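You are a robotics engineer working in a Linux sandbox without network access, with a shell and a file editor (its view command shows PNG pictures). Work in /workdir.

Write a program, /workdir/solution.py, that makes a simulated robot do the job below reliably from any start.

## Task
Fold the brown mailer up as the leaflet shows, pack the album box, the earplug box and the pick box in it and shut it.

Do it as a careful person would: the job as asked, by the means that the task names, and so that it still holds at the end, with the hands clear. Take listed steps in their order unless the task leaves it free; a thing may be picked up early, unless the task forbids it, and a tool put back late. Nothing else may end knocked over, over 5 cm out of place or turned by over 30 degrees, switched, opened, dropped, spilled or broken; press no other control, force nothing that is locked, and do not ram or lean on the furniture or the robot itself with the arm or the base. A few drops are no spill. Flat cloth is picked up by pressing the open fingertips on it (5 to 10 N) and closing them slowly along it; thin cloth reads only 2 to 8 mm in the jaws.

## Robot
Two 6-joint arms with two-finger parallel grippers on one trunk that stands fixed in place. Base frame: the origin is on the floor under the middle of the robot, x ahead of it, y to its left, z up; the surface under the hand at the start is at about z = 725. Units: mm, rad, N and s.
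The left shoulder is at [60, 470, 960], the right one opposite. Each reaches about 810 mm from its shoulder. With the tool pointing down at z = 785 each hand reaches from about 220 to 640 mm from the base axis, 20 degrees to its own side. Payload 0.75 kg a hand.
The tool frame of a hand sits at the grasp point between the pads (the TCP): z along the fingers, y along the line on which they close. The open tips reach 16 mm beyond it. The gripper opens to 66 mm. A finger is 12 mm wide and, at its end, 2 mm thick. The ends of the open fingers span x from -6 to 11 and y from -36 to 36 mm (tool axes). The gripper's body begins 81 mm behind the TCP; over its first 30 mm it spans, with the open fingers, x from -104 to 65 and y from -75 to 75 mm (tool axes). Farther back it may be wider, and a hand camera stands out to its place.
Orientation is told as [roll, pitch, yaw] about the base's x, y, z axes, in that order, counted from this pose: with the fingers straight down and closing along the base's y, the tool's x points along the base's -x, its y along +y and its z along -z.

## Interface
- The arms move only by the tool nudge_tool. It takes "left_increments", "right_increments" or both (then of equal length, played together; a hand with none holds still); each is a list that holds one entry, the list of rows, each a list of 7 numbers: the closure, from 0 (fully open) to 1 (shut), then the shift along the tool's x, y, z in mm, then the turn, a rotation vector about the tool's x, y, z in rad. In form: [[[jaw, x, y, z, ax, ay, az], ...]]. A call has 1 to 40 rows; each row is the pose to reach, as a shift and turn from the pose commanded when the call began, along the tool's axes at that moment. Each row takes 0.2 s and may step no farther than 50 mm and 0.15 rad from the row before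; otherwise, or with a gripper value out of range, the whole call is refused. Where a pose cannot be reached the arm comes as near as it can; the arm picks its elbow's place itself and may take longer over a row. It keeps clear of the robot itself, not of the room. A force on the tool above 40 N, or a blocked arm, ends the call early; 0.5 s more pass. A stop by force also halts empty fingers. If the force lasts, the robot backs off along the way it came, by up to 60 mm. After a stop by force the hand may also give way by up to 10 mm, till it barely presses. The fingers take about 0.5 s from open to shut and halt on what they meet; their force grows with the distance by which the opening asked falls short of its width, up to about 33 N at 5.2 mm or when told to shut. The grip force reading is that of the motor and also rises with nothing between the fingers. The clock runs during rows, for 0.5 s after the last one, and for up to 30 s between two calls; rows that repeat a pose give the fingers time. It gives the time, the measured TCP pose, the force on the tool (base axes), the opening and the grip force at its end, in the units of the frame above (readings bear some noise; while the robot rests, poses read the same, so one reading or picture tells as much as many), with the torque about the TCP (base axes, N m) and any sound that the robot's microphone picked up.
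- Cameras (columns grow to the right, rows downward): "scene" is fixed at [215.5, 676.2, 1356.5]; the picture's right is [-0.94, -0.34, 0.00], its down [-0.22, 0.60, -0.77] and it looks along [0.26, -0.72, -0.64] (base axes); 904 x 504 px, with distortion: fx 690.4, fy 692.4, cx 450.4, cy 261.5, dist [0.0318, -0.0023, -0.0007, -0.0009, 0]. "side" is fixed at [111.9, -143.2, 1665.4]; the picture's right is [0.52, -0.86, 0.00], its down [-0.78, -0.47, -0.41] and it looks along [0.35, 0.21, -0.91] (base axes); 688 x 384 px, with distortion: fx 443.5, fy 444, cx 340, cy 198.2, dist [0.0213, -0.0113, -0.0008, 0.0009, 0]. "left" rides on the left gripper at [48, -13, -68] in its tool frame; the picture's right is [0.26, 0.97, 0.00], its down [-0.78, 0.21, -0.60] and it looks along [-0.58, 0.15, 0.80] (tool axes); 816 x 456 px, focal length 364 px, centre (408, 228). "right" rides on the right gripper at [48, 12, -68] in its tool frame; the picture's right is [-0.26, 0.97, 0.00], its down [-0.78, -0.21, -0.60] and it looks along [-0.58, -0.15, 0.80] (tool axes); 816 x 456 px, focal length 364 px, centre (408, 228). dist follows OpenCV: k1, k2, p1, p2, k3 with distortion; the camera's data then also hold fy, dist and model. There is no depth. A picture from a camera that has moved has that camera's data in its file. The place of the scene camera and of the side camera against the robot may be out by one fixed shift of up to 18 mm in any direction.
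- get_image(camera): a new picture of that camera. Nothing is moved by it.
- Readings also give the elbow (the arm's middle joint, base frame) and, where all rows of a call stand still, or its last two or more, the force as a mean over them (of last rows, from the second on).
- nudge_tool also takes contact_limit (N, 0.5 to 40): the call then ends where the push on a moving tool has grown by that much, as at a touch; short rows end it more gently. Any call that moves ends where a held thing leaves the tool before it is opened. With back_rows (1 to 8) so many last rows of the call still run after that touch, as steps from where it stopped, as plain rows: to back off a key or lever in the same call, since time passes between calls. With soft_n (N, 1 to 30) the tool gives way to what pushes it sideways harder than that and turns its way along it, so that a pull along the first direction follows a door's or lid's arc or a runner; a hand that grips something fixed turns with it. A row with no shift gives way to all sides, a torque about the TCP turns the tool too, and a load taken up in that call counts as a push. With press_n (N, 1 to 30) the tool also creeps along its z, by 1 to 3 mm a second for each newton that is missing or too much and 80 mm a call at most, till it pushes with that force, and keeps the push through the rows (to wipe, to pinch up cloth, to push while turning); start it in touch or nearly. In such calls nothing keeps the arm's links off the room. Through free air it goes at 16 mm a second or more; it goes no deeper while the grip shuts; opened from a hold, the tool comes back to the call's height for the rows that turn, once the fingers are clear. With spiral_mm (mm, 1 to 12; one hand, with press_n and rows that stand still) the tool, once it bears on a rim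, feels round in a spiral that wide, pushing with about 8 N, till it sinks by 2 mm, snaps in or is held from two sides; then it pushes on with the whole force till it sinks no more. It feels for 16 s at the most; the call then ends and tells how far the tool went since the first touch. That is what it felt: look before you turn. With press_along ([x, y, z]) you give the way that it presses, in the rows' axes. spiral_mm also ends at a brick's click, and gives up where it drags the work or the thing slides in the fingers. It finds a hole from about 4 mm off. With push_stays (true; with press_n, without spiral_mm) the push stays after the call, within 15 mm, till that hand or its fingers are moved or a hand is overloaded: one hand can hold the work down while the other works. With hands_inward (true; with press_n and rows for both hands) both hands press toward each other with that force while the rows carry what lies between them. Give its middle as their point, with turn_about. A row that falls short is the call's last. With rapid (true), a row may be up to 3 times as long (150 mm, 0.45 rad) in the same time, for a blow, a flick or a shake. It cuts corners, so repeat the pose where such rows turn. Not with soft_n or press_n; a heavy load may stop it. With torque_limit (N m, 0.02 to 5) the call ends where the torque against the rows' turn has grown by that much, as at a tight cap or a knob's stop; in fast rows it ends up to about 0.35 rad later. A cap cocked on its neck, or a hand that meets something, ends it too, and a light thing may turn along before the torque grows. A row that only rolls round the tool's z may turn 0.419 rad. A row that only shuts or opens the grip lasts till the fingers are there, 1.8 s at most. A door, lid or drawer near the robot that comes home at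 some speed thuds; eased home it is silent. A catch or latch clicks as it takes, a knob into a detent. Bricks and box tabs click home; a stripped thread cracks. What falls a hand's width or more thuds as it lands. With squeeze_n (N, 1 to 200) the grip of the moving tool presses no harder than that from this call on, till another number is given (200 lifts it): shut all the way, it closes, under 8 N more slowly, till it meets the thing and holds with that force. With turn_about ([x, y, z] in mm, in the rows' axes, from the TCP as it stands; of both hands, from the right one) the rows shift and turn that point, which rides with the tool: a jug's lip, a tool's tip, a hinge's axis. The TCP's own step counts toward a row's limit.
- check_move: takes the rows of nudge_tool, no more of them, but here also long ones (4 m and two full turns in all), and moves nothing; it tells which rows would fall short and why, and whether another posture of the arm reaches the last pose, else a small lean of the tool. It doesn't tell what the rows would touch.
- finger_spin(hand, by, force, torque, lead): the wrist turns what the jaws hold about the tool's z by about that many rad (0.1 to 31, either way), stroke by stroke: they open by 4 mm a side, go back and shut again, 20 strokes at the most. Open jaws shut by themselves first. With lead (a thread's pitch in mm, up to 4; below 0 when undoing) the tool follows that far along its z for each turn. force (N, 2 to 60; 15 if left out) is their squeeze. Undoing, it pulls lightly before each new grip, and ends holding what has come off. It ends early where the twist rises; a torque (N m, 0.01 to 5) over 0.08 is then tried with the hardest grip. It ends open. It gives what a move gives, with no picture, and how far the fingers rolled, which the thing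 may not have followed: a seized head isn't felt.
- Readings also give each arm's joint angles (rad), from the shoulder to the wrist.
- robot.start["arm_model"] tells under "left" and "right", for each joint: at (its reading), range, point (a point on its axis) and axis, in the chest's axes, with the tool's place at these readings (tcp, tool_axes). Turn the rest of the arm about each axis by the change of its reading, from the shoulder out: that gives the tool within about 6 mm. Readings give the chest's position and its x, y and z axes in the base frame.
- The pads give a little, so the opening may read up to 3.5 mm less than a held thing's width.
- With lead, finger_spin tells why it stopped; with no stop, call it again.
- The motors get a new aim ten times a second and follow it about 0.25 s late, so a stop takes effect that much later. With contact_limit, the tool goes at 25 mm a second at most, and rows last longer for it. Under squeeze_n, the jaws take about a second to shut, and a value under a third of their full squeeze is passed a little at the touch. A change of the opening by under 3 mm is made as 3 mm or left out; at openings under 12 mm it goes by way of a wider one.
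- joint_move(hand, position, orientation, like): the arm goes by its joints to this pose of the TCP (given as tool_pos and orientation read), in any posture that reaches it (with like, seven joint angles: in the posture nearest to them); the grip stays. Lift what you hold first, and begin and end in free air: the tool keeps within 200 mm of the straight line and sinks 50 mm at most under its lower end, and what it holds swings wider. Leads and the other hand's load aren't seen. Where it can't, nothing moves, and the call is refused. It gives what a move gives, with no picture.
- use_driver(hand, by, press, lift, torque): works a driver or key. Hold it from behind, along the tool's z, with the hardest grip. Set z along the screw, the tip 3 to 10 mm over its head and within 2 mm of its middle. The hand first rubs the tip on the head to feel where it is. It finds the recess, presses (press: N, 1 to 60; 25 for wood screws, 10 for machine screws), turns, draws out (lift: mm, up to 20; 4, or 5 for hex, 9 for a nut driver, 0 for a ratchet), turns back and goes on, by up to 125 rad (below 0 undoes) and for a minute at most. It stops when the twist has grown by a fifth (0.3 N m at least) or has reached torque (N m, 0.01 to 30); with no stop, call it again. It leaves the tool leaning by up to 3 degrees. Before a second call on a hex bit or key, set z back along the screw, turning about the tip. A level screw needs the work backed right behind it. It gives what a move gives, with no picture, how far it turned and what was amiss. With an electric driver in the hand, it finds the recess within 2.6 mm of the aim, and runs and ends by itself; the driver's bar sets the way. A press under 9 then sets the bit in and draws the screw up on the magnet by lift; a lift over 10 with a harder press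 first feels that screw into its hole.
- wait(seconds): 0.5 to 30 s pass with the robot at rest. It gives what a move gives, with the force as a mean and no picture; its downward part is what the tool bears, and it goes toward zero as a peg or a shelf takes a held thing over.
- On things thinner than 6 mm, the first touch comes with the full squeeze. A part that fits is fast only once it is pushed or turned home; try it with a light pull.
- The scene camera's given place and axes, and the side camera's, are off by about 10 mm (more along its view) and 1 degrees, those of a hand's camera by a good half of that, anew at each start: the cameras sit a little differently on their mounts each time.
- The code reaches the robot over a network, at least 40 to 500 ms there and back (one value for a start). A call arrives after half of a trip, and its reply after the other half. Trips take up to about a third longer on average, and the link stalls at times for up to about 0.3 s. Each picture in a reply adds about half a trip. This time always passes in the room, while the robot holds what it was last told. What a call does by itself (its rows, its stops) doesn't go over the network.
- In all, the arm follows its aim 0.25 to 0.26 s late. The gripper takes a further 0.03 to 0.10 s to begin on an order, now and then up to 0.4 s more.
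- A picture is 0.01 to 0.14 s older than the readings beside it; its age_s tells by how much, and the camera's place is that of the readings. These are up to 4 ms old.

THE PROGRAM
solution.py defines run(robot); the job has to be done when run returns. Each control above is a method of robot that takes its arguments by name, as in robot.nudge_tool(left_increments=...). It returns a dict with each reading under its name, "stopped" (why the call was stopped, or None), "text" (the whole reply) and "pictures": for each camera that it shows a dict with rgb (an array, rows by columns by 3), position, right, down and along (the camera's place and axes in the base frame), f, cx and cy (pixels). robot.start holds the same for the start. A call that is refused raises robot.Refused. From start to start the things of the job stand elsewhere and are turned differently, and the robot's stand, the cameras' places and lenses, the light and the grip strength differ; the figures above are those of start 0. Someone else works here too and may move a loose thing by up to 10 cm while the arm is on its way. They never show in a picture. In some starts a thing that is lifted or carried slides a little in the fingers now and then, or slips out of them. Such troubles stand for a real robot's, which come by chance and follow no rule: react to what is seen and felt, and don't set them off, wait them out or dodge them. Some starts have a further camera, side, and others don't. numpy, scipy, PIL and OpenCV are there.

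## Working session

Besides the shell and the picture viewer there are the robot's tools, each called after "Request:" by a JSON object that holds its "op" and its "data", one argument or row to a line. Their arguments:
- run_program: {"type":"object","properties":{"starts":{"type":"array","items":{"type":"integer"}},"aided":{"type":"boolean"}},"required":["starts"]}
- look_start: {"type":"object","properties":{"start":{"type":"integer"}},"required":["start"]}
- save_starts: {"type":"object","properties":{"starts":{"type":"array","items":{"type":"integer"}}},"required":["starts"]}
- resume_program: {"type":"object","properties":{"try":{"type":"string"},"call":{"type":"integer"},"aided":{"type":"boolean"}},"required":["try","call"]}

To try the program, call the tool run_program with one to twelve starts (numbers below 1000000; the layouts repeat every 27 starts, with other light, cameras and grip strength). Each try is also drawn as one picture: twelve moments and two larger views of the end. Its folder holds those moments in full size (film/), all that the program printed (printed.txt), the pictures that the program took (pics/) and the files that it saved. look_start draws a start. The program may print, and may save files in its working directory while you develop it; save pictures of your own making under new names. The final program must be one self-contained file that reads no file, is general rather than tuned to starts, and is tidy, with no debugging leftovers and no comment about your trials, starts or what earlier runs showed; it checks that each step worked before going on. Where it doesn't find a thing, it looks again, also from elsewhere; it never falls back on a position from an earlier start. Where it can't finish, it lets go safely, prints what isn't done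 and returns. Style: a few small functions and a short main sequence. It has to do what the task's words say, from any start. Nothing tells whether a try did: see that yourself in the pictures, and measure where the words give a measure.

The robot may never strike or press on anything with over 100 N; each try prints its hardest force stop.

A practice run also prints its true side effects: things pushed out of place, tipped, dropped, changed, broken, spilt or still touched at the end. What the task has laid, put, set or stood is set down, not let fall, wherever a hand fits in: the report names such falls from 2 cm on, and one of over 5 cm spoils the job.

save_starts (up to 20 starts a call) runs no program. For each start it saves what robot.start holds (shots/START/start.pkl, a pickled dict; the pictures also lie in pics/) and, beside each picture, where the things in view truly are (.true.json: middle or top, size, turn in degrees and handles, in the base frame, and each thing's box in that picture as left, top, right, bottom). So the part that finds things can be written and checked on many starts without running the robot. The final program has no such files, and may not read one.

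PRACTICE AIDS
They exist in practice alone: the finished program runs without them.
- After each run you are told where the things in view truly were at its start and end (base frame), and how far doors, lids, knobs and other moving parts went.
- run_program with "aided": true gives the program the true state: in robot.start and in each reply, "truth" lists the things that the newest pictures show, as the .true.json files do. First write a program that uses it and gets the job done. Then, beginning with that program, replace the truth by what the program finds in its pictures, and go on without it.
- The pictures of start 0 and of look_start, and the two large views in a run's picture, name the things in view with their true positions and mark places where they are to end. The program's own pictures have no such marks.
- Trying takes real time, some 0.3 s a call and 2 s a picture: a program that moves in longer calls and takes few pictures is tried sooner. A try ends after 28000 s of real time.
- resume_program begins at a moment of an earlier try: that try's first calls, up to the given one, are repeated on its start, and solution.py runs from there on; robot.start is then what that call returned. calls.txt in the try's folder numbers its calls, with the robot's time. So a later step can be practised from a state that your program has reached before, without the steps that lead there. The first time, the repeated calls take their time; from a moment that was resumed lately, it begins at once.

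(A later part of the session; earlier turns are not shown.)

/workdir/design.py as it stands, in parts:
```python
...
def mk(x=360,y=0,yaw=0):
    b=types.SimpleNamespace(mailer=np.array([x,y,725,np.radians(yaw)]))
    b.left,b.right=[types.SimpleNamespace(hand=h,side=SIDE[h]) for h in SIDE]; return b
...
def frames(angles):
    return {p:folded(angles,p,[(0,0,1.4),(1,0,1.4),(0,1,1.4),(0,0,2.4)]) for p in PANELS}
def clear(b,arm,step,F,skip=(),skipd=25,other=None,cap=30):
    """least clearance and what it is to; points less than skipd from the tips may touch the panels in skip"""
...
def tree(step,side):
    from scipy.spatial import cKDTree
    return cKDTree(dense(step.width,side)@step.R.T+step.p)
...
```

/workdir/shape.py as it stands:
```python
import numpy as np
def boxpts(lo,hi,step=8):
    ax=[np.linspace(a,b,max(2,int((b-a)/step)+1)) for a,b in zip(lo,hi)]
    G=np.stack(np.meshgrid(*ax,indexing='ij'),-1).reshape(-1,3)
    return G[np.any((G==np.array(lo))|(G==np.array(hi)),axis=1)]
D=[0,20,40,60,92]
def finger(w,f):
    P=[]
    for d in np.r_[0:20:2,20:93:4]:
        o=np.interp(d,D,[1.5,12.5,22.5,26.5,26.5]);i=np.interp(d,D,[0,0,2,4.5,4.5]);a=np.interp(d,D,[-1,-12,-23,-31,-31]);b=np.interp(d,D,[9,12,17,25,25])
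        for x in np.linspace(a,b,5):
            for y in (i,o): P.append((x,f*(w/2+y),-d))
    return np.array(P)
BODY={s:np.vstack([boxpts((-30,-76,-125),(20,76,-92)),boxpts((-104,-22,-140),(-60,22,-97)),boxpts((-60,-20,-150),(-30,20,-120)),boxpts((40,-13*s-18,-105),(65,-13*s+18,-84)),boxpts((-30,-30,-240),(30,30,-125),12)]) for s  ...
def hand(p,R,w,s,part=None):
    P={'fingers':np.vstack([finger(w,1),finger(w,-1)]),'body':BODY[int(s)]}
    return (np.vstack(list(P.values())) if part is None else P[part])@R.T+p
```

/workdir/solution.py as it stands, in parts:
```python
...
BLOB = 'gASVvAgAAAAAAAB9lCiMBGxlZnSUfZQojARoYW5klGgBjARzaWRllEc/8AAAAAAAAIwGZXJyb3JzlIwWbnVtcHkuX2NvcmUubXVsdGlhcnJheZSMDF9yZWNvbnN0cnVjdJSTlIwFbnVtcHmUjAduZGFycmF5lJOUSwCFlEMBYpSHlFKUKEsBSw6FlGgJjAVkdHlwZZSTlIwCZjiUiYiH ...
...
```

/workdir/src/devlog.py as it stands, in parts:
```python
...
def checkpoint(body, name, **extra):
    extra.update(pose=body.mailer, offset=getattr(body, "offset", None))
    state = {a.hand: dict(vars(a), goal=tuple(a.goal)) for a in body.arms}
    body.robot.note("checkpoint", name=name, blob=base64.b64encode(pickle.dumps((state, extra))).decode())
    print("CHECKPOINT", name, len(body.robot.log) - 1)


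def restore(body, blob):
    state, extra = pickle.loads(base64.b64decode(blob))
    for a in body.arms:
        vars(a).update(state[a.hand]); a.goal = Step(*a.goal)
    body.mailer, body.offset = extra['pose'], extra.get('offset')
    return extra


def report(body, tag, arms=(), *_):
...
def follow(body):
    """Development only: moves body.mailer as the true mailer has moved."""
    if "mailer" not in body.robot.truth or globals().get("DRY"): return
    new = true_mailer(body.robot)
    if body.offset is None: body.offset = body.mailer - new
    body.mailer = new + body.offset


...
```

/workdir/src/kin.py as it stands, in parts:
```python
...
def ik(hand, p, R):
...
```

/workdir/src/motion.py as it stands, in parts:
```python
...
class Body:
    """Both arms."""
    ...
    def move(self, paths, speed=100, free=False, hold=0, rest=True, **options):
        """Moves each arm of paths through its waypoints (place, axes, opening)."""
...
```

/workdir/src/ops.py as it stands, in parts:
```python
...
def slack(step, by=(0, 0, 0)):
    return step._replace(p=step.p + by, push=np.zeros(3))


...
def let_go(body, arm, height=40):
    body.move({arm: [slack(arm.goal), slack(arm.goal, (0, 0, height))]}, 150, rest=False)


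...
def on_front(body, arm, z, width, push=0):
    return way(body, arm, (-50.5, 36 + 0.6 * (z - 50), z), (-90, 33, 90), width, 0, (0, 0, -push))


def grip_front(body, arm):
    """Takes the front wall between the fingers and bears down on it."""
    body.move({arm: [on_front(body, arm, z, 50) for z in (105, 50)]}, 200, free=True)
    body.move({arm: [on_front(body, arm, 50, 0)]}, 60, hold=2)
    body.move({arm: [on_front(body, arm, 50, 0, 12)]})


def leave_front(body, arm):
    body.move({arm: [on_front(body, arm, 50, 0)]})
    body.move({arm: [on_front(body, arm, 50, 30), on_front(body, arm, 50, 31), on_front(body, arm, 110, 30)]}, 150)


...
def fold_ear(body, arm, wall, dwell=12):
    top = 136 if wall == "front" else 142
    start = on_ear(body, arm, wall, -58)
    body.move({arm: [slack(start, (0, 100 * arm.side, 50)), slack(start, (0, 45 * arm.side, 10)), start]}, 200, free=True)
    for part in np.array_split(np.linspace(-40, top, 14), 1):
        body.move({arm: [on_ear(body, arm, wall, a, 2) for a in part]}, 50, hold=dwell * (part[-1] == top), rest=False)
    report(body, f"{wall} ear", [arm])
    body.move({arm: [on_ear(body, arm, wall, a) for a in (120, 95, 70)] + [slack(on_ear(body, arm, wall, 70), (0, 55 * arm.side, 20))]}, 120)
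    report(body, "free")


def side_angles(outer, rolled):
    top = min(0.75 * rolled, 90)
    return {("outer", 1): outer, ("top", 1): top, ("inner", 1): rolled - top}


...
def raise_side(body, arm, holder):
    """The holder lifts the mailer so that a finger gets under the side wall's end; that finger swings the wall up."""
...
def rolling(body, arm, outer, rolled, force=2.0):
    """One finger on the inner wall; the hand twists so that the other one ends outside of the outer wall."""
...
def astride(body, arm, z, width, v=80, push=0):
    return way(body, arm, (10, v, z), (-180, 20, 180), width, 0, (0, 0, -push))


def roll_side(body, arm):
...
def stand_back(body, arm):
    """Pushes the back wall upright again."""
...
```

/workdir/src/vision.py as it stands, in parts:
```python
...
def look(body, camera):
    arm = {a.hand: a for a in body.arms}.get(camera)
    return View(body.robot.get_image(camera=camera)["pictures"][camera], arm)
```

```bash
cd /workdir && cat src/kin.py src/vision.py build.py dry.py
```

```text
from collections import namedtuple

import numpy as np
import cv2
from scipy.spatial.transform import Rotation as Rot

SIDE = {"left": 1.0, "right": -1.0}
DOWN = np.diag([-1.0, 1.0, -1.0])
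UPPER_ARM, FOREARM, HAND = np.array([59.55, 0.0, 300.0]), 300.0, 199.7
JOINT_RANGE = np.array([[-3.05, 3.05], [-1.81, 1.22], [0.035, 3.1], [-3.05, 3.05], [-1.83, 2.19], [-3.05, 3.05]])


def rx(a):
    c, s = np.cos(a), np.sin(a)
    return np.array([[1, 0, 0], [0, c, -s], [0, s, c]])


def ry(a):
    c, s = np.cos(a), np.sin(a)
    return np.array([[c, 0, s], [0, 1, 0], [-s, 0, c]])


def rz(a):
    c, s = np.cos(a), np.sin(a)
    return np.array([[c, -s, 0], [s, c, 0], [0, 0, 1]])


def rotvec(R):
    return cv2.Rodrigues(np.ascontiguousarray(R, float))[0].ravel()


def rotmat(w):
    return cv2.Rodrigues(np.asarray(w, float))[0]


def ori2R(o):
    return Rot.from_euler("xyz", o).as_matrix() @ DOWN


def R2ori(R):
    return Rot.from_matrix(R @ DOWN.T).as_euler("xyz")


def shoulder(hand):
    return np.array([60.0, 470.0 * SIDE[hand], 960.0])


def joints_of(reply, hand):
    q, s = reply[hand + "_joint angles"], -SIDE[hand]
    return np.array([s * q[0], q[1], q[3], s * q[4], q[5], s * q[6]])


def chain(hand, q):
    """Joint axes, points on them, and the tool's place and axes."""
    R0 = rz(q[0]); R1 = R0 @ ry(q[1]); R2 = R1 @ ry(q[2]); R3 = R2 @ rz(q[3]); R4 = R3 @ ry(q[4]); R = R4 @ rz(q[5])
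    s = shoulder(hand); e = s + R1 @ UPPER_ARM; w = e + FOREARM * R2[:, 2]
    axes = np.array([R0[:, 2], R0[:, 1], R0[:, 1], R2[:, 2], R3[:, 1], R[:, 2]])
    return axes, np.array([s, s, e, w, w, w]), w + HAND * R[:, 2], R


def fk(hand, q):
    return chain(hand, q)[2:]


def ik(hand, p, R):
    w = p - HAND * R[:, 2] - shoulder(hand)
    a = np.linalg.norm(UPPER_ARM); lean = np.arctan2(UPPER_ARM[0], UPPER_ARM[2])
    r, d = np.hypot(w[0], w[1]), np.linalg.norm(w)
    c = (d * d - a * a - FOREARM ** 2) / (2 * a * FOREARM)
    bend = np.arccos(np.clip(c, -1, 1))
    q0 = np.arctan2(w[1], w[0])
    q1 = np.arctan2(r, w[2]) - np.arctan2(FOREARM * np.sin(bend), a + FOREARM * np.cos(bend)) - lean
    q2 = bend + lean
    W = (rz(q0) @ ry(q1 + q2)).T @ R
    return np.array([q0, q1, q2, np.arctan2(W[1, 2], W[0, 2]), np.arccos(np.clip(W[2, 2], -1, 1)), np.arctan2(W[2, 1], -W[2, 0])])


def gravity_torque(hand, q):
    """Rough torque (N m) that the arm's own weight puts on each joint."""
    axes, at, _, R = chain(hand, q)
    links = [((at[1] + at[2]) / 2, 0.8, 2), ((at[2] + at[3]) / 2, 1.2, 4), (at[3] + R @ [-15, 0, 95], 0.85, 6)]
    torque = np.zeros(6)
    for centre, mass, n in links:
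        arm = (centre - at[:n]) / 1000
        torque[:n] += 9.81 * mass * (axes[:n, 1] * arm[:, 0] - axes[:n, 0] * arm[:, 1])
    return torque


def true_pose(hand, q, errors):
    """The TCP's real pose at the joint readings q, given the joints' offsets and the links' sag."""
    return fk(hand, q + joint_error(hand, q, errors))


def joint_error(hand, q, errors):
    e = errors[:6].copy()
    e[1:3] += errors[6:8] * gravity_torque(hand, q)[1:3]
    return e


from scipy.optimize import least_squares

TABLE_Z, CARD = 725.0, 2.8
OUTLINE = np.array([(-119.5, 10), (-119.5, 80), (-117.5, 80), (-116.4, 99.5), (-102, 124.7), (-56, 124.7), (-52, 120.7), (-52, 87),
                    (-50.5, 87), (-50.5, 154.2), (-46.5, 154.2), (-43.4, 229.9), (-10, 229.9), (-8, 232.7), (8, 232.7), (10, 229.9), (43.4, 229.9),
                    (46.5, 154.2), (50.5, 154.2), (50.5, 87), (52, 87), (52, 120.7), (56, 124.7), (102, 124.7), (116.4, 99.5), (117.5, 80),
                    (119.5, 80), (122, 71.6), (124.3, 82.8), (127.5, 92.9), (133, 103), (140.9, 113.6), (150.6, 123.8), (162.7, 133.8), (186, 133.8),
                    (207.4, 73.6), (213.7, 73.8), (214.8, 67.4), (257, 67.4), (265.3, 65.8), (272.6, 61.1), (277.5, 53.9), (279.2, 45.3), (279.2, 0)])
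OUTLINE = np.vstack([OUTLINE, OUTLINE[-2::-1] * [1, -1]])
HAND_CAMERA = {h: (np.array([47.6, -12.7 * s, -67.5]), np.array([[0.256 * s, 0.967, 0], [-0.776, 0.2055 * s, -0.5965], [-0.5765, 0.1527 * s, 0.8027]]))
               for h, s in SIDE.items()}


class View:
    """A picture with its camera's place c and axes R (rows: right, down, along)."""

    def __init__(self, picture, arm=None):
        self.rgb, self.arm = picture["rgb"], arm
        self.smooth = cv2.GaussianBlur(self.rgb.astype(np.float32), (0, 0), 0.8) + 1
        self.focal = np.array([picture["f"], picture.get("fy", picture["f"])])
        self.centre = np.array([picture["cx"], picture["cy"]])
        self.dist = np.array(picture.get("dist", np.zeros(5)))
        self.c, self.R = np.array(picture["position"], float), np.array([picture[k] for k in ("right", "down", "along")])
        if arm:
            self.q = arm.q.copy()
            self.place(arm.errors)

    def place(self, errors):
        p, R = true_pose(self.arm.hand, self.q, errors)
        at, axes = HAND_CAMERA[self.arm.hand]
        self.c, self.R = p + R @ (at + errors[8:11]), axes @ rotmat(errors[11:14]) @ R.T

    def project(self, points):
        local = (points - self.c) @ self.R.T
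        depth = np.maximum(local[..., 2], 5.0)
        x, y = local[..., 0] / depth, local[..., 1] / depth
        if self.dist.any():
            k1, k2, p1, p2, k3 = self.dist
            r2 = np.minimum(x * x + y * y, 2.0)
            g = 1 + r2 * (k1 + r2 * (k2 + r2 * k3))
            x, y = x * g + 2 * p1 * x * y + p2 * (r2 + 2 * x * x), y * g + p1 * (r2 + 2 * y * y) + 2 * p2 * x * y
        return np.stack([x, y], -1) * self.focal + self.centre

    def sees(self, pixels, margin=3):
        return np.all((pixels > margin) & (pixels < np.array(self.rgb.shape[1::-1]) - margin), axis=-1)

    def sample(self, pixels, image=None):
        return cv2.remap(self.smooth if image is None else image, pixels.astype(np.float32), None, cv2.INTER_LINEAR)


def placed(pose, points):
    """Points of a thing's own frame in the base frame; pose is x, y, z and the turn about z."""
    return np.asarray(points, float) @ rz(pose[3]).T + pose[:3]


def rim_samples(polygon, step):
    points, outward = [], []
    for a, b in zip(polygon, polygon[1:]):
        length = np.linalg.norm(b - a)
        if length > 7:
            for t in np.linspace(2.5 / length, 1 - 2.5 / length, int(length / step) + 1):
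                points.append([*(a + t * (b - a)), 0])
                outward.append([(a - b)[1] / length, (b - a)[0] / length, 0])
    return np.array(points), np.array(outward)


RIM, RIM_OUT = rim_samples(OUTLINE, 5)


def blank_edges(view, pose, radius):
    """Finds the flat blank's rim within radius pixels of where it is expected: points, their normals and places in the picture."""
    out = RIM_OUT @ rz(pose[3]).T
    faces_camera = ((view.c - placed(pose, RIM)) * out).sum(1) > 0
    own = RIM + np.outer(~faces_camera, [0, 0, CARD])
    points = placed(pose, own)
    at = view.project(points)
    along = view.project(points + np.cross(out, [0, 0, 1])) - at
    normal = along[:, ::-1] * [-1, 1] / (np.linalg.norm(along, axis=1)[:, None] + 1e-9)
    normal *= np.sign(((view.project(points + out) - at) * normal).sum(1))[:, None]
    steps = np.arange(-radius - 7, radius + 7.01, 0.5)
    colour = view.sample(at[:, None] + steps[:, None] * normal[:, None]) + 1
    rise = colour[:, 16:-12, 2] - colour[:, 12:-16, 2]
    inner, outer = colour[:, :-28], colour[:, 24:-4]
    brown_to_pale = (np.log(inner[..., 0] / inner[..., 2] * outer[..., 2] / outer[..., 0]) > 0.2) & (inner[..., 0] > 0.4 * outer[..., 0]) & (outer[..., 2] > inner[..., 2])
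    score = rise * brown_to_pale * np.exp(-0.5 * (steps[14:-14] / radius) ** 2)
    i, j = np.arange(len(at)), np.clip(score.argmax(1), 1, rise.shape[1] - 2)
    fine = np.clip(0.5 * (rise[i, j - 1] - rise[i, j + 1]) / np.minimum(rise[i, j - 1] - 2 * rise[i, j] + rise[i, j + 1], -1e-3), -1, 1)
    found = at + normal * (steps[14:-14][j] + 0.5 * fine)[:, None]
    good = (score[i, j] > 8) & view.sees(at) & view.sees(found) & ((points - view.c) @ view.R[2] > 20)
    return own[good], normal[good], found[good]


def edge_misses(view, pose, edges):
    own, normal, found = edges
    return ((view.project(placed(pose, own)) - found) * normal).sum(1)


def match_blank(view, pose, radii):
    """Lets the camera's pose float till the blank's rim fits the picture, and returns the rim as found."""
    for radius in radii:
        edges, c, R = blank_edges(view, pose, radius), view.c, view.R

        def misses(x):
            view.c, view.R = c + x[3:], R @ rotmat(x[:3] / 300)
            return np.r_[edge_misses(view, pose, edges), x * 0.02]
        miss = misses(least_squares(misses, np.zeros(6), loss="cauchy", f_scale=max(radius / 6, 0.5), max_nfev=20).x)
    return tuple(e[abs(miss[:-6]) < 1.2] for e in edges)


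ERROR_SPREAD = np.array([0.02, 0.015, 0.015, 0.04, 0.04, 0.04, 0.001, 0.002, 4, 4, 8, 0.008, 0.008, 0.008])


def calibrate(arms, views, pose):
    """Fits the arms' errors and the blank's pose to the rims found in the views."""
    def unpack(x):
        return np.array([pose[0] + x[0], pose[1] + x[1], TABLE_Z + x[2], pose[3] + x[3] / 200]), dict(zip(arms, x[4:].reshape(2, -1) * ERROR_SPREAD))

    def misses(x):
        where, errors = unpack(x)
        out = [x[4:], x[:4] / [20, 20, 0.5, 20]]
        for view in views:
            view.place(errors[view.arm])
            out.append(0.5 * edge_misses(view, where, view.edges))
        return np.concatenate(out)
    x = np.r_[np.zeros(4), *[arm.errors / ERROR_SPREAD for arm in arms]]
    for loss in ("linear", "soft_l1"):
        x = least_squares(misses, x, loss=loss, f_scale=2, max_nfev=8).x
    where, errors = unpack(x)
    for arm in arms:
        q = arm.joints_for(*arm.goal[:2])
        arm.errors = errors[arm]
        p, R = true_pose(arm.hand, q, arm.errors)
        arm.goal = arm.goal._replace(p=p + TIP * R[:, 2], R=R)
    return where, 2 * np.sqrt(np.mean(misses(x)[len(x):] ** 2))


def look(body, camera):
    arm = {a.hand: a for a in body.arms}.get(camera)
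    return View(body.robot.get_image(camera=camera)["pictures"][camera], arm)
import sys,pickle,glob,re
# build.py exp.py [run checkpoint]
parts=['kin','motion','vision']+[p for p in ['model','common','ops'] if glob.glob(f'/workdir/src/{p}.py')]+['devlog']
src=''.join(open(f'/workdir/src/{p}.py').read() for p in parts)+open('/workdir/src/'+sys.argv[1]).read()
blob=None
if len(sys.argv)>2:
    d=glob.glob(f'/workdir/runs/{sys.argv[2]}*')[0];L=pickle.load(open(d+'/log.pkl','rb'))
    calls=[l.split() for l in open(d+'/calls.txt')]
    for i,(n,k,r) in enumerate(L):
        for tag,c in r.get('notes',[]):
            if tag=='checkpoint' and c['name']==sys.argv[3]: blob=c['blob'];at=i
    last=int(calls[-1][0]);print('try',d.split('/')[-1],'call',last-(len(L)-1-at),'(log',at,'of',len(L)-1,', calls',last,')')
src+=f'\n\nBLOB = {blob!r}\nSTAGE = {(sys.argv[3] if blob else None)!r}\n'
open('/workdir/solution.py','w').write(src);compile(src,'solution.py','exec')
# dry run of solution.py on a kinematic stand-in: reach and clearance warnings
from dev import *
import shape, io, contextlib
from scipy.spatial import cKDTree
class Fake:
    class Refused(Exception): pass
    def __init__(s,start,sent=None):
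        s.start={k:v for k,v in start.items()}; s.last=dict(start); s.n=0; s.t=0; s.warn={}
        s.sent=sent or {h:fk(h,joints_of(start,h)) for h in SIDE}; s.w={h:start[h+'_gripper_width'] for h in SIDE}
    def reply(s):
        r=dict(s.last); r['stopped']=None; r['text']=''; r['time']=s.t; r.pop('truth',None); r['pictures']={}
        for h in SIDE:
            q=ik(h,*s.sent[h]); k=-SIDE[h]; r[h+'_joint angles']=[k*q[0],q[1],0,q[2],k*q[3],q[4],k*q[5]]; r[h+'_gripper_width']=s.w[h]
        s.n+=1; return r
    def check(s,warn):
        P={}
        for h in SIDE:
            p,R=s.sent[h]; q=ik(h,p,R); w=np.linalg.norm(p-HAND*R[:,2]-shoulder(h))
            if w>585: warn[h+' reach']=min(warn.get(h+' reach',1e9),605-w)
            m=np.minimum(q-JOINT_RANGE[:,0],JOINT_RANGE[:,1]-q)
            for j in np.flatnonzero(m<0.1): warn[f'{h} j{j}']=min(warn.get(f'{h} j{j}',9),np.degrees(m[j]))
            if q[4]<0.12: warn[h+' wrist straight']=min(warn.get(h+' wrist straight',99),np.degrees(q[4]))
            P[h]=X=shape.hand(p+16*R[:,2],R,s.w[h],SIDE[h])
            d=np.linalg.norm(np.c_[np.maximum(X[:,0]-180,0),np.maximum(X[:,2]-833,0)],axis=1).min()
            if d<20: warn[h+' platform']=min(warn.get(h+' platform',99),d)
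            z=shape.hand(p+16*R[:,2],R,s.w[h],SIDE[h],'body')[:,2].min()-725
            if z<12: warn[h+' body-table']=min(warn.get(h+' body-table',99),z)
        d=cKDTree(P['left']).query(P['right'],distance_upper_bound=30)[0].min()
        if d<30: warn['hands']=min(warn.get('hands',99),d)
    def nudge_tool(s,left_increments=None,right_increments=None,**k):
        rows={h:r[0] for h,r in (('left',left_increments),('right',right_increments)) if r}; s0=dict(s.sent); warn={}
        for i in range(len(next(iter(rows.values())))):
            for h in rows:
                r=rows[h][i]; p,R=s0[h]; new=(p+R@r[1:4],R@rotmat(r[4:7]))
                if np.linalg.norm(new[0]-s.sent[h][0])>50 or np.linalg.norm(rotvec(s.sent[h][1].T@new[1]))>0.15: warn[h+' STEP']=i
                s.sent[h]=new; s.w[h]=66*(1-r[0])
            s.check(warn); s.t+=0.2
        s.t+=0.8
        for k,v in warn.items(): s.warn.setdefault(k,[]).append((s.n+1,round(float(v))))
        return s.reply()
    def joint_move(s,hand,position,orientation,**k):
        s.sent[hand]=(np.array(position),ori2R(orientation)); s.t+=3; return s.reply()
    def wait(s,seconds): s.t+=seconds; return s.reply()
if __name__=='__main__':
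    ns={}; exec(compile(open('solution.py').read(),'solution.py','exec'),ns)
    start=pickle.load(open(f'shots/{sys.argv[1] if len(sys.argv)>1 else 21}/start.pkl','rb')); sent=None
    if ns.get('BLOB'):
        import base64; st=pickle.loads(base64.b64decode(ns['BLOB']))[0]; sent={h:st[h]['sent'] for h in SIDE}
    f=Fake(start,sent); ns['look']=lambda *a,**k:None; ns['DRY']=True
    ns['report']=lambda body,tag,*a,**k: print(f.n,tag,end='; ') if os.environ.get('V') else 0
    ns['checkpoint']=lambda *a,**k:None
    ns['Logged'].save=lambda s:None
    ns['Arm'].aim=lambda s,q,*a:q
    ns['run'](f); print('\ntime',round(f.t),'calls',f.n)
    for k,v in f.warn.items(): print('!!',k,' '.join(f'{a}:{b}' for a,b in v)[:200])
```

```bash
cd /workdir && cat design.py d1.py src/exp6.py src/exp14.py src/exp16.py hist.py show.py; ls runs | tail -5; ls runs/034*
```

```text
from dev import *
import shape, types
ns=lib(); globals().update({k:v for k,v in ns.items() if not k.startswith('__') and k not in('load','run')})
def mk(x=360,y=0,yaw=0):
    b=types.SimpleNamespace(mailer=np.array([x,y,725,np.radians(yaw)]))
    b.left,b.right=[types.SimpleNamespace(hand=h,side=SIDE[h]) for h in SIDE]; return b
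def pname(p): return p if isinstance(p,str) else 'LR'[p[1]<0]+p[0].replace(' ','')
def poly_dist(P,poly):
    a=poly;b=np.roll(poly,-1,0);d=b-a
    t=np.clip(((P[:,None]-a)*d).sum(2)/np.maximum((d*d).sum(1),1e-9),0,1); dist=np.linalg.norm(P[:,None]-a-t[...,None]*d,axis=2).min(1)
    inside=np.array([cv2.pointPolygonTest(poly.astype(np.float32),(float(x),float(y)),False)>0 for x,y in P]) if len(P) else np.zeros(0,bool)
    return np.where(inside,0,dist)
def gaps(b,arm,step,angles,limit=12,other=None):
    out={}
    for part in ('fingers','body'):
        X=shape.hand(step.p,step.R,step.width,arm.side,part); Y=(X-b.mailer[:3])@rz(b.mailer[3])
        for p in PANELS:
            O=folded(angles,p,[(0,0,1.4),(1,0,1.4),(0,1,1.4),(0,0,2.4)]); Z=(Y-O[0])@(O[1:]-O[0]).T
            Z=Z[abs(Z[:,2])<limit+2]
            if len(Z):
                pd=poly_dist(Z[:,:2],PANELS[p][3].astype(float)); d=np.hypot(pd,Z[:,2]).min()-1.4
                ins=Z[pd==0,2]
                if len(ins) and ins.min()<0<ins.max() and d<3: d=-min(-ins.min(),ins.max())
                if d<limit: out[part[0]+':'+pname(p)]=round(d)
        d=np.linalg.norm(np.c_[np.maximum(X[:,0]-180,0),np.maximum(X[:,2]-833,0)],axis=1).min()
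        if d<20: out[part[0]+':platform']=round(d)
        if part=='body' and X[:,2].min()-725<limit: out['b:table']=round(X[:,2].min()-725)
    q=ik(arm.hand,step.p-16*step.R[:,2],step.R); w=np.linalg.norm(step.p-216*step.R[:,2]-shoulder(arm.hand))
    if w>580: out['reach']=round(605-w)
    m=np.degrees(np.minimum(q-JOINT_RANGE[:,0],JOINT_RANGE[:,1]-q))
    for j in np.flatnonzero(m<8): out[f'j{j}']=round(m[j])
    if q[4]<0.15: out['straight']=round(np.degrees(q[4]))
    if other:
        from scipy.spatial import cKDTree
        d=cKDTree(shape.hand(step.p,step.R,step.width,arm.side)).query(shape.hand(other.p,other.R,other.width,-arm.side))[0].min()
        if d<35: out['hand']=round(d)
    return ' '.join(f'{k}={v}' for k,v in out.items())


def _grid(p):
    poly=PANELS[p][3].astype(np.float32); lo=poly.min(0)-40; hi=poly.max(0)+40
    m=np.full((int(hi[1]-lo[1]),int(hi[0]-lo[0])),255,np.uint8); cv2.fillPoly(m,[np.round(poly-lo).astype(np.int32)],0)
    return lo,cv2.distanceTransform(m,cv2.DIST_L2,5)
GRID={p:_grid(p) for p in PANELS}
_hand={}
def dense(w,s):
    k=(round(w),s)
    if k not in _hand:
        F=np.vstack([shape.finger(w,1),shape.finger(w,-1)])
        B=np.vstack([shape.boxpts((-30,-76,-125),(20,76,-92),6),shape.boxpts((-104,-22,-140),(-60,22,-97),6),shape.boxpts((-60,-20,-150),(-30,20,-120),6),shape.boxpts((40,-13*s-18,-105),(65,-13*s+18,-84),6),shape.boxpts((-30,-30,-260),(30,30,-125),8)])
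        _hand[k]=np.vstack([F,B])
    return _hand[k]
def frames(angles):
    return {p:folded(angles,p,[(0,0,1.4),(1,0,1.4),(0,1,1.4),(0,0,2.4)]) for p in PANELS}
def clear(b,arm,step,F,skip=(),skipd=25,other=None,cap=30):
    """least clearance and what it is to; points less than skipd from the tips may touch the panels in skip"""
    H=dense(step.width,arm.side); X=H@step.R.T+step.p; Y=(X-b.mailer[:3])@rz(b.mailer[3]); far=-H[:,2]>skipd; out={}
    for p,O in F.items():
        Z=((Y[far] if p in skip else Y)-O[0])@(O[1:]-O[0]).T; lo,G=GRID[p]; I=(Z[:,:2]-lo).round().astype(int)
        ok=(abs(Z[:,2])<cap)&(I>=0).all(1)&(I[:,0]<G.shape[1])&(I[:,1]<G.shape[0])
        if ok.any():
            pd=G[I[ok,1],I[ok,0]]; z=Z[ok,2]; d=np.hypot(pd,z).min()-1.4
            if d<2.5:
                near=abs(z)<4
                if (near&(pd==0)).any():
                    m=np.zeros(G.shape,np.uint8); inner=cv2.distanceTransform((G==0).astype(np.uint8),cv2.DIST_L2,3); d=min(d,-inner[I[ok,1],I[ok,0]][near].max()*0.3)
            out[pname(p)]=d
    out['platform']=np.linalg.norm(np.c_[np.maximum(X[:,0]-180,0),np.maximum(X[:,2]-833,0)],axis=1).min()-5
    out['table']=X[far,2].min()-725
    q=ik(arm.hand,step.p-16*step.R[:,2],step.R); out['reach']=(605-np.linalg.norm(step.p-216*step.R[:,2]-shoulder(arm.hand)))-8
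    m=np.degrees(np.minimum(q-JOINT_RANGE[:,0],JOINT_RANGE[:,1]-q)); out[f'j{m.argmin()}']=m.min()*3; out['straight']=np.degrees(q[4])*1.5-8
    if other is not None: out['hand']=other.query(X[::3],distance_upper_bound=60)[0].min()-10
    k=min(out,key=out.get); return out[k],k
def tree(step,side):
    from scipy.spatial import cKDTree
    return cKDTree(dense(step.width,side)@step.R.T+step.p)
def search(fn,yaws,leans,towards,n=6):
    r=sorted(((fn((y,l,t)),(y,l,t)) for y in yaws for l in leans for t in towards),key=lambda x:-x[0][0])
    return '; '.join(f'{a}:{c:.0f}{k}' for (c,k),a in r[:n])
from design import *
b=mk(364); L,R=b.left,b.right
T=tree(on_front(b,R,50,0),-1)
def q(s): return np.degrees(ik('left',s.p-16*s.R[:,2],s.R))
base={'front':90,'back':90,'lid':6,('front ear',1):89,('back ear',1):89}
o=[]
for x in [(34,0),(50, 3), (70, 10), (90, 12), (90, 30), (90, 45), (90, 60), (90, 75), (90, 90),(90,105),(90,120),(90,135),(90,150)]:
    s=rolling(b,L,*x); F=frames({**base,**side_angles(*x)}); c,k=clear(b,L,s,F,(('inner',1),),25,T); o.append(f'{x}:{c:.0f}{k} q{q(s)[5]:.0f}')
print(*o)
F=frames(base); F={k:v for k,v in F.items() if k in ('lid','tuck','back','front',('wing',1))}
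print([clear(b,L,astride(b,L,z,w,v),F,other=T) for z,w,v in ((15,38,66),(15,8,80),(7,8,80),(10,30,80))])
for wall in ('front','back'):
    o=[]
    for e in (-58,-40,-10,30,60,100,140):
        F=frames({'front':90,'back':86,'lid':6,(wall+' ear',1):max(e,-40)}); c,k=clear(b,L,on_ear(b,L,wall,e),F,((wall+' ear',1),) if e>-50 else (),25,T); o.append(f'{e}:{c:.0f}{k}')
    print(wall,*o)


def main(robot):
    body = Body(robot); L, R = body.arms
    restore(body, BLOB); follow(body)
    press(body, R, (-10, 25), (-90, 25, 90), 46, (0, -1, -16))
    raise_wall(body, L, "back", 60)
    g = L.goal
    body.move({L: [slack(g), slack(g, (0, 50, 10)), slack(g, (-30, 80, 20))]}, 150); report(body, "back free")
    hold_side(body, L, 10)
    drag(body, np.array([368, 0, TABLE_Z, 0])); follow(body)
    let_go(body, R)
    press(body, R, (-80, 30), (-90, 25, 90), 46, (0, -4, -17))
    let_go(body, L)
    prise(body, L, -80, 124.7, 44.7, 55); report(body, "free")
    hold_side(body, L, 8)
    let_go(body, R); follow(body)
    press(body, R, (20, 30), (0, 16, 40), 0, (0, 0, -16))
    let_go(body, L)
    checkpoint(body, "fear")
    raise_wall(body, L, "front", 135)
    look(body, "scene")
    body.move({L: [under_wall(body, L, "front", a) for a in (120, 100, 85)]}, 80); report(body, "back off")
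    body.move({L: [slack(L.goal, (0, 50, 10))]}, 100); report(body, "front free")
    checkpoint(body, "front")
    look(body, "scene")


def swap(body, old, new):
    leave_front(body, old)
    body.move({old: [slack(old.goal, (0, 170 * old.side, 20))], new: [slack(on_front(body, new, 105, 50), (0, 170 * new.side, 20))]}, 200); follow(body)
    grip_front(body, new); follow(body); report(body, "swapped")


def main(robot):
    body = Body(robot); L, R = body.arms
    restore(body, BLOB); follow(body)
    fold_ear(body, L, "front")
    fold_ear(body, L, "back")
    body.move({L: [slack(L.goal, (0, 70, 30))]}, 200)
    swap(body, R, L)
    fold_ear(body, R, "front")
    fold_ear(body, R, "back")
    body.move({R: [slack(R.goal, (0, -70, 30))]}, 200); follow(body)
    checkpoint(body, "ears")
    raise_side(body, R, L)
    stand_back(body, R)
    checkpoint(body, "raised")
    roll_side(body, R)
    checkpoint(body, "right")
    swap(body, L, R)
    body.move({L: [slack(L.goal, (0, 60, 0))]}, 200)
    raise_side(body, L, R)
    roll_side(body, L)
    leave_front(body, R)
    body.move({R: [slack(R.goal, (0, -140, 20))]}, 200); follow(body); report(body, "tray")
    look(body, "scene")
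    checkpoint(body, "tray")


def on_wall(body, arm, wall, angle, r, v, axes, force):
    place, push = face({wall: angle}, wall, (49 + r if wall == "back" else -49 - r, v), force)
    return way(body, arm, place, axes, 0, 0, push)


BACK = [(58, 82, 62, (0, 60, 54), 0), (75, 82, 62, (0, 60, 50), 1), (105, 62, 50, (0, 55, 42), 2), (122, 60, 30, (0, 45, 35), 3), (135, 60, 20, (0, 35, 30), 4),
        (145, 60, 20, (0, 30, 30), 7), (155, 60, 20, (0, 28, 30), 11), (165, 60, 20, (0, 26, 30), 15)]
FRONT = [(35, 52, 45, (0, 40, 85), 0), (70, 52, 45, (0, 30, 90), 1), (100, 55, 35, (0, 22, 130), 2.5), (122, 58, 25, (0, 28, 165), 3), (135, 58, 20, (0, 32, 170), 4),
         (145, 58, 20, (0, 35, 175), 7), (155, 58, 20, (0, 37, 175), 11), (165, 58, 20, (0, 38, 175), 15)]


def main(robot):
    body = Body(robot); L, R = body.arms
    restore(body, BLOB); follow(body)
    out = rz(body.mailer[3]) @ (0, -1, 0)
    for wall, table in (("back", BACK), ("front", FRONT)):
        path = [on_wall(body, R, wall, *x) for x in table]
        body.move({R: [slack(path[0], 110 * out + (0, 0, 45)), slack(path[0], 40 * out + (0, 0, 10)), path[0]]}, 200)
        body.move({R: path[1:5]}, 80, rest=False); report(body, "135", [R])
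        for step in path[5:]:
            body.move({R: [step]}, 40, hold=3, rest=False); report(body, "more", [R])
        body.take(robot.wait(seconds=3)); report(body, "dwell")
        look(body, "scene")
        back = [slack(step) for step in path[:0:-1]]
        body.move({R: back + [slack(back[-1], 110 * out + (0, 0, 45))]}, 120); report(body, "free")
        if wall == "back":
            body.move({R: [slack(R.goal, (-70, -50, 10))]}, 200)
    checkpoint(body, "walls")
import pickle, sys
name = sys.argv[1]
for run in sys.argv[2:]:
    import glob
    d = glob.glob(f"runs/{run}_*")[0]
    log = pickle.load(open(d + "/log.pkl", "rb"))
    o = []
    for i, (n, k, r) in enumerate(log):
        for t in r.get("truth") or []:
            if t["name"].endswith(name) and "now" in t:
                tags = [x[1].get("tag_") for x in r.get("notes", []) if x[0] == "report"]
                o.append(f"{i}{'(' + tags[0] + ')' if tags else ''}:{t['now']:.1f}")
    print(run, " ".join(o))
from dev import *
# show.py run cam [cols] [x0 y0 x1 y1] : montage of a run's pictures
L=load(sys.argv[1]);P=[p for p in pics(L,sys.argv[2].split(',')) if p['call']>0 and p['call']>=int(os.environ.get('FROM',0)) and p['call']<=int(os.environ.get('TO',9999))]
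cols=int(sys.argv[3]) if len(sys.argv)>3 else 3;W=int(os.environ.get('W',1500))//cols;ims=[]
for p in P:
    im=p['rgb'][:,:,::-1]
    if len(sys.argv)>4 and p['name'] not in SIDE: x0,y0,x1,y1=map(int,sys.argv[4:8]);im=im[y0:y1,x0:x1]
    im=(255*(im/255.)**0.75).astype(np.uint8)
    H=int(W*im.shape[0]/im.shape[1]) if not ims else ims[0].shape[0]
    im=cv2.resize(im,(W,H),interpolation=cv2.INTER_AREA if W<im.shape[1] else cv2.INTER_CUBIC);cv2.putText(im,f"{p['call']} {p['name']}",(3,16),0,0.55,(0,0,255),2);ims.append(im)
while len(ims)%cols: ims.append(ims[0]*0)
cv2.imwrite('/workdir/pics/a.png',np.vstack([np.hstack(ims[i:i+cols]) for i in range(0,len(ims),cols)]))
030_start21
031_start21
032_start21
033_start21
034_start21
calls.txt
film
film.png
log.pkl
pics
printed.txt
solution.py
```

View /workdir/start0/pics/000_scene.png

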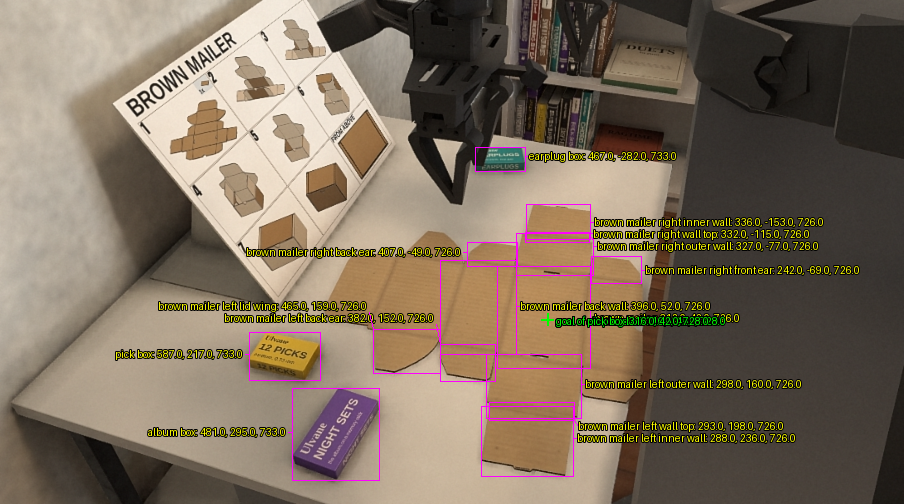

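```bash
cd /workdir && cat > d1.py <<'EOF'
from design import *
b=mk(364); L,R=b.left,b.right
T=tree(on_front(b,R,50,0),-1)
def q(s): return np.degrees(ik('left',s.p-16*s.R[:,2],s.R))
for back,lid in ((90,6),(86,4),(86,12)):
  base={'front':90,'back':back,'lid':lid,('front ear',1):89,('back ear',1):89}
  o=[]
  for x in [(34,0),(50, 3), (70, 10), (90, 12), (90, 30), (90, 45), (90, 60), (90, 75), (90, 90),(90,105),(90,120),(90,135),(90,150)]:
    s=rolling(b,L,*x); F=frames({**base,**side_angles(*x)}); c,k=clear(b,L,s,F,(('inner',1),),25,T); o.append(f'{x[1]}:{c:.0f}{k} q{q(s)[5]:.0f}')
  print(*o)
  F=frames(base); F={k:v for k,v in F.items() if k in ('lid','tuck','back','front',('wing',1))}
  print([(round(c),k) for c,k in [clear(b,L,astride(b,L,z,w,v),F,other=T) for z,w,v in ((15,38,66),(15,8,80),(7,8,80),(10,30,80))]])
EOF
python3 d1.py; cat shape.py dev.py; cat runs/034_start21/printed.txt
```

```text
0:6Linner q156 3:6Linner q154 10:10Linner q157 12:15Lwing q154 30:17lid q159 45:16tuck q157 60:15Lwing q151 75:12Lwing q133 90:6Lwing q118 105:-0Lwing q107 120:-3Lwing q102 135:-5Lwing q102 150:-4Lwing q101
[(-2, 'front'), (-2, 'front'), (-4, 'front'), (-3, 'front')]
0:6Linner q156 3:6Linner q154 10:10Linner q157 12:16Linner q154 30:18Ltop q159 45:20Ltop q157 60:16Lwing q151 75:14Lwing q133 90:11Louter q118 105:10Louter q107 120:8Louter q102 135:7Louter q102 150:5Louter q101
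[(-2, 'front'), (-2, 'front'), (-4, 'front'), (-3, 'front')]
0:6Linner q156 3:6Linner q154 10:10Linner q157 12:16Linner q154 30:18Ltop q159 45:16tuck q157 60:16Lwing q151 75:12Lwing q133 90:7Lwing q118 105:2Lwing q107 120:3Lwing q102 135:4Lwing q102 150:5Lwing q101
[(-2, 'front'), (-2, 'front'), (-4, 'front'), (-3, 'front')]
import numpy as np
def boxpts(lo,hi,step=8):
    ax=[np.linspace(a,b,max(2,int((b-a)/step)+1)) for a,b in zip(lo,hi)]
    G=np.stack(np.meshgrid(*ax,indexing='ij'),-1).reshape(-1,3)
    return G[np.any((G==np.array(lo))|(G==np.array(hi)),axis=1)]
D=[0,20,40,60,92]
def finger(w,f):
    P=[]
    for d in np.r_[0:20:2,20:93:4]:
        o=np.interp(d,D,[1.5,12.5,22.5,26.5,26.5]);i=np.interp(d,D,[0,0,2,4.5,4.5]);a=np.interp(d,D,[-1,-12,-23,-31,-31]);b=np.interp(d,D,[9,12,17,25,25])
        for x in np.linspace(a,b,5):
            for y in (i,o): P.append((x,f*(w/2+y),-d))
    return np.array(P)
BODY={s:np.vstack([boxpts((-30,-76,-125),(20,76,-92)),boxpts((-104,-22,-140),(-60,22,-97)),boxpts((-60,-20,-150),(-30,20,-120)),boxpts((40,-13*s-18,-105),(65,-13*s+18,-84)),boxpts((-30,-30,-240),(30,30,-125),12)]) for s in (1,-1)}
def hand(p,R,w,s,part=None):
    P={'fingers':np.vstack([finger(w,1),finger(w,-1)]),'body':BODY[int(s)]}
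    return (np.vstack(list(P.values())) if part is None else P[part])@R.T+p
import sys; sys.path.insert(0,'/workdir/src')
from kin import *
import pickle, glob, json, os
np.set_printoptions(precision=2,suppress=True,linewidth=200)
def load(run):
    d=glob.glob(f'/workdir/runs/{run}*')[0]
    L=pickle.load(open(d+'/log.pkl','rb'))
    files=sorted(f for f in glob.glob(d+'/pics/*.png'))
    by={}
    for f in files: by.setdefault(f[:-4].split('_')[-1],[]).append(f)
    cnt={c:0 for c in by}; last={}
    for n,k,r in L:
        if 'left_tool_pos' in r: last=r
        for c,p in r.get('pictures',{}).items():
            if c in by and cnt[c]<len(by[c]):
                p['file']=by[c][cnt[c]]; cnt[c]+=1; p['reading']=last; p['truth']=r.get('truth'); p['name']=c
    return L
def pics(L,names=None):
    out=[]
    for i,(n,k,r) in enumerate(L):
        for c,p in r.get('pictures',{}).items():
            if 'file' in p and (names is None or c in names):
                p['rgb']=cv2.imread(p['file'])[:,:,::-1].copy(); p['call']=i; out.append(p)
    return out
def truth(r):
    return {t['name'].replace('brown mailer ','').replace('brown ',''):t for t in (r.get('truth') or [])}
def proj(p,X,R=None,c=None):
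    R=np.array([p['right'],p['down'],p['along']]) if R is None else R
    c=p['position'] if c is None else c
    Y=(np.asarray(X,float)-c)@R.T
    x,y=Y[...,0]/Y[...,2],Y[...,1]/Y[...,2]
    if 'dist' in p:
        k1,k2,p1,p2,k3=p['dist']; r2=x*x+y*y; g=1+r2*(k1+r2*(k2+r2*k3))
        x,y=x*g+2*p1*x*y+p2*(r2+2*x*x),y*g+p1*(r2+2*y*y)+2*p2*x*y
    return np.stack([p['f']*x+p['cx'],p.get('fy',p['f'])*y+p['cy']],-1)
def lib(*extra):
    ns={}
    parts=['kin','motion','vision']+[p for p in ['model','common','ops'] if glob.glob(f'/workdir/src/{p}.py')]+['devlog']+list(extra)
    exec(compile(''.join(open(f'/workdir/src/{p}.py').read() for p in parts),'lib','exec'),ns); return ns
def ckpt(L,name=None):
    import base64
    for n,k,r in L:
        for tag,c in r.get('notes',[]):
            if tag=='checkpoint' and (name is None or c['name']==name): return pickle.loads(base64.b64decode(c['blob']))
def arms_of(ns,L,state):
    A={h:ns['Arm'](h,L[0][2]) for h in SIDE}
    for h in A: vars(A[h]).update(state[h])
    return A
def view_of(ns,A,p):
    for a in A.values(): a.read(p['reading'])
    return ns['View'](p,A.get(p['name']))
def sent_of(L,state):
    S={h:state[h]['sent'] for h in SIDE};out=[]
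    for n,k,r in L:
        for h in SIDE:
            if h+'_increments' in k:
                row=k[h+'_increments'][0][-1];p,R=S[h];S[h]=(p+R@row[1:4],R@rotmat(row[4:7]))
        out.append(dict(S))
    return out
2 135: r(5,-20,45) e(-2,-0,0) | M367,2,-2 back=138 front=72 Lbe=-5 Lfe=-4 Ltop=4 lid=7 Rbe=-6
3 more: r(0,-20,41) e(-1,0,4) | M366,2,-3 back=144 front=72 Lbe=-17 Lfe=-4 Ltop=4 lid=7 Rbe=-16
4 more: r(-2,-20,36) e(2,-0,8) | M366,2,-3 back=148 front=72 Lbe=-27 Lfe=-4 Ltop=4 lid=4 Rbe=-26
5 more: r(-5,-20,32) e(4,-0,14) | M366,2,-3 back=152 front=64 Lbe=-38 Lfe=-4 Ltop=4 lid=2 Rbe=-37
6 dwell: | M366,2,-3 back=159 front=51 Lbe=-65 Lfe=-4 Ltop=4 lid=-2 Rbe=-65
8 free: | M366,2,-3 front=68 Lbe=-32 Lfe=-4 Ltop=4 Rbe=-32
11 135: r(-6,-23,41) e(3,-3,-2) | M367,2,-2 back=86 front=140 Lbe=-32 Lfe=-8 Ltop=4 lid=5 Rbe=-32 Rfe=-10
12 more: r(1,-22,36) e(3,-2,0) | M369,2,-2 back=86 front=146 Lbe=-32 Lfe=-21 Ltop=4 lid=5 Rbe=-32 Rfe=-21
13 more: r(9,-21,32) e(6,-1,5) | M374,3,0 back=86 front=150 Lbe=-32 Lfe=-32 Ltop=4 lid=5 Rbe=-32 Rfe=-31
14 more: r(13,-20,26) e(6,-0,8) | M374,3,0 back=86 front=158 Lbe=-32 Lfe=-59 Ltop=4 lid=5 Rbe=-32 Rfe=-59
15 dwell: | M374,3,0 back=86 front=162 Lbe=-32 Lfe=-77 Ltop=4 lid=5 Rbe=-32 Rfe=-77
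17 free: | M374,3,0 Lbe=-32 Lfe=-41 Ltop=4 Rfe=-41
CHECKPOINT walls 17
```

```bash
cd /workdir && sed -i 's/start = on_ear(body, arm, wall, -58)/start = on_ear(body, arm, wall, -68)/; s/return way(body, arm, (10, v, z), (-180, 20, 180), width, 0, (0, 0, -push))/return way(body, arm, (12, v, z), (-180, 19, 180), width, 0, (0, 0, -push))/' src/ops.py && cat > src/exp17.py <<'EOF'


def swap(body, old, new):
    leave_front(body, old)
    body.move({old: [slack(old.goal, (0, 170 * old.side, 20))], new: [slack(on_front(body, new, 105, 50), (0, 170 * new.side, 20))]}, 200); follow(body)
    grip_front(body, new); follow(body); report(body, "swapped")


def main(robot):
    body = Body(robot); L, R = body.arms
    restore(body, BLOB); follow(body)
    grip_front(body, R); follow(body); report(body, "gripped")
    let_go(body, L)
    fold_ear(body, L, "front")
    fold_ear(body, L, "back")
    body.move({L: [slack(L.goal, (0, 70, 30))]}, 200)
    swap(body, R, L)
    fold_ear(body, R, "front")
    fold_ear(body, R, "back")
    body.move({R: [slack(R.goal, (0, -70, 30))]}, 200); follow(body)
    checkpoint(body, "ears")
    raise_side(body, R, L)
    stand_back(body, R)
    checkpoint(body, "raised")
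    roll_side(body, R)
    checkpoint(body, "right")
    swap(body, L, R)
    body.move({L: [slack(L.goal, (0, 60, 0))]}, 200)
    raise_side(body, L, R)
    roll_side(body, L)
    leave_front(body, R)
    body.move({R: [slack(R.goal, (0, -140, 20))]}, 200); follow(body); report(body, "tray")
    look(body, "scene")
    checkpoint(body, "tray")
EOF
python3 build.py exp17.py 034 walls && python3 dry.py
```

```text
try 034_start21 call 167 (log 17 of 17 , calls 167 )

time 233 calls 69
!! hands 36:29 37:26 43:14 66:18
```

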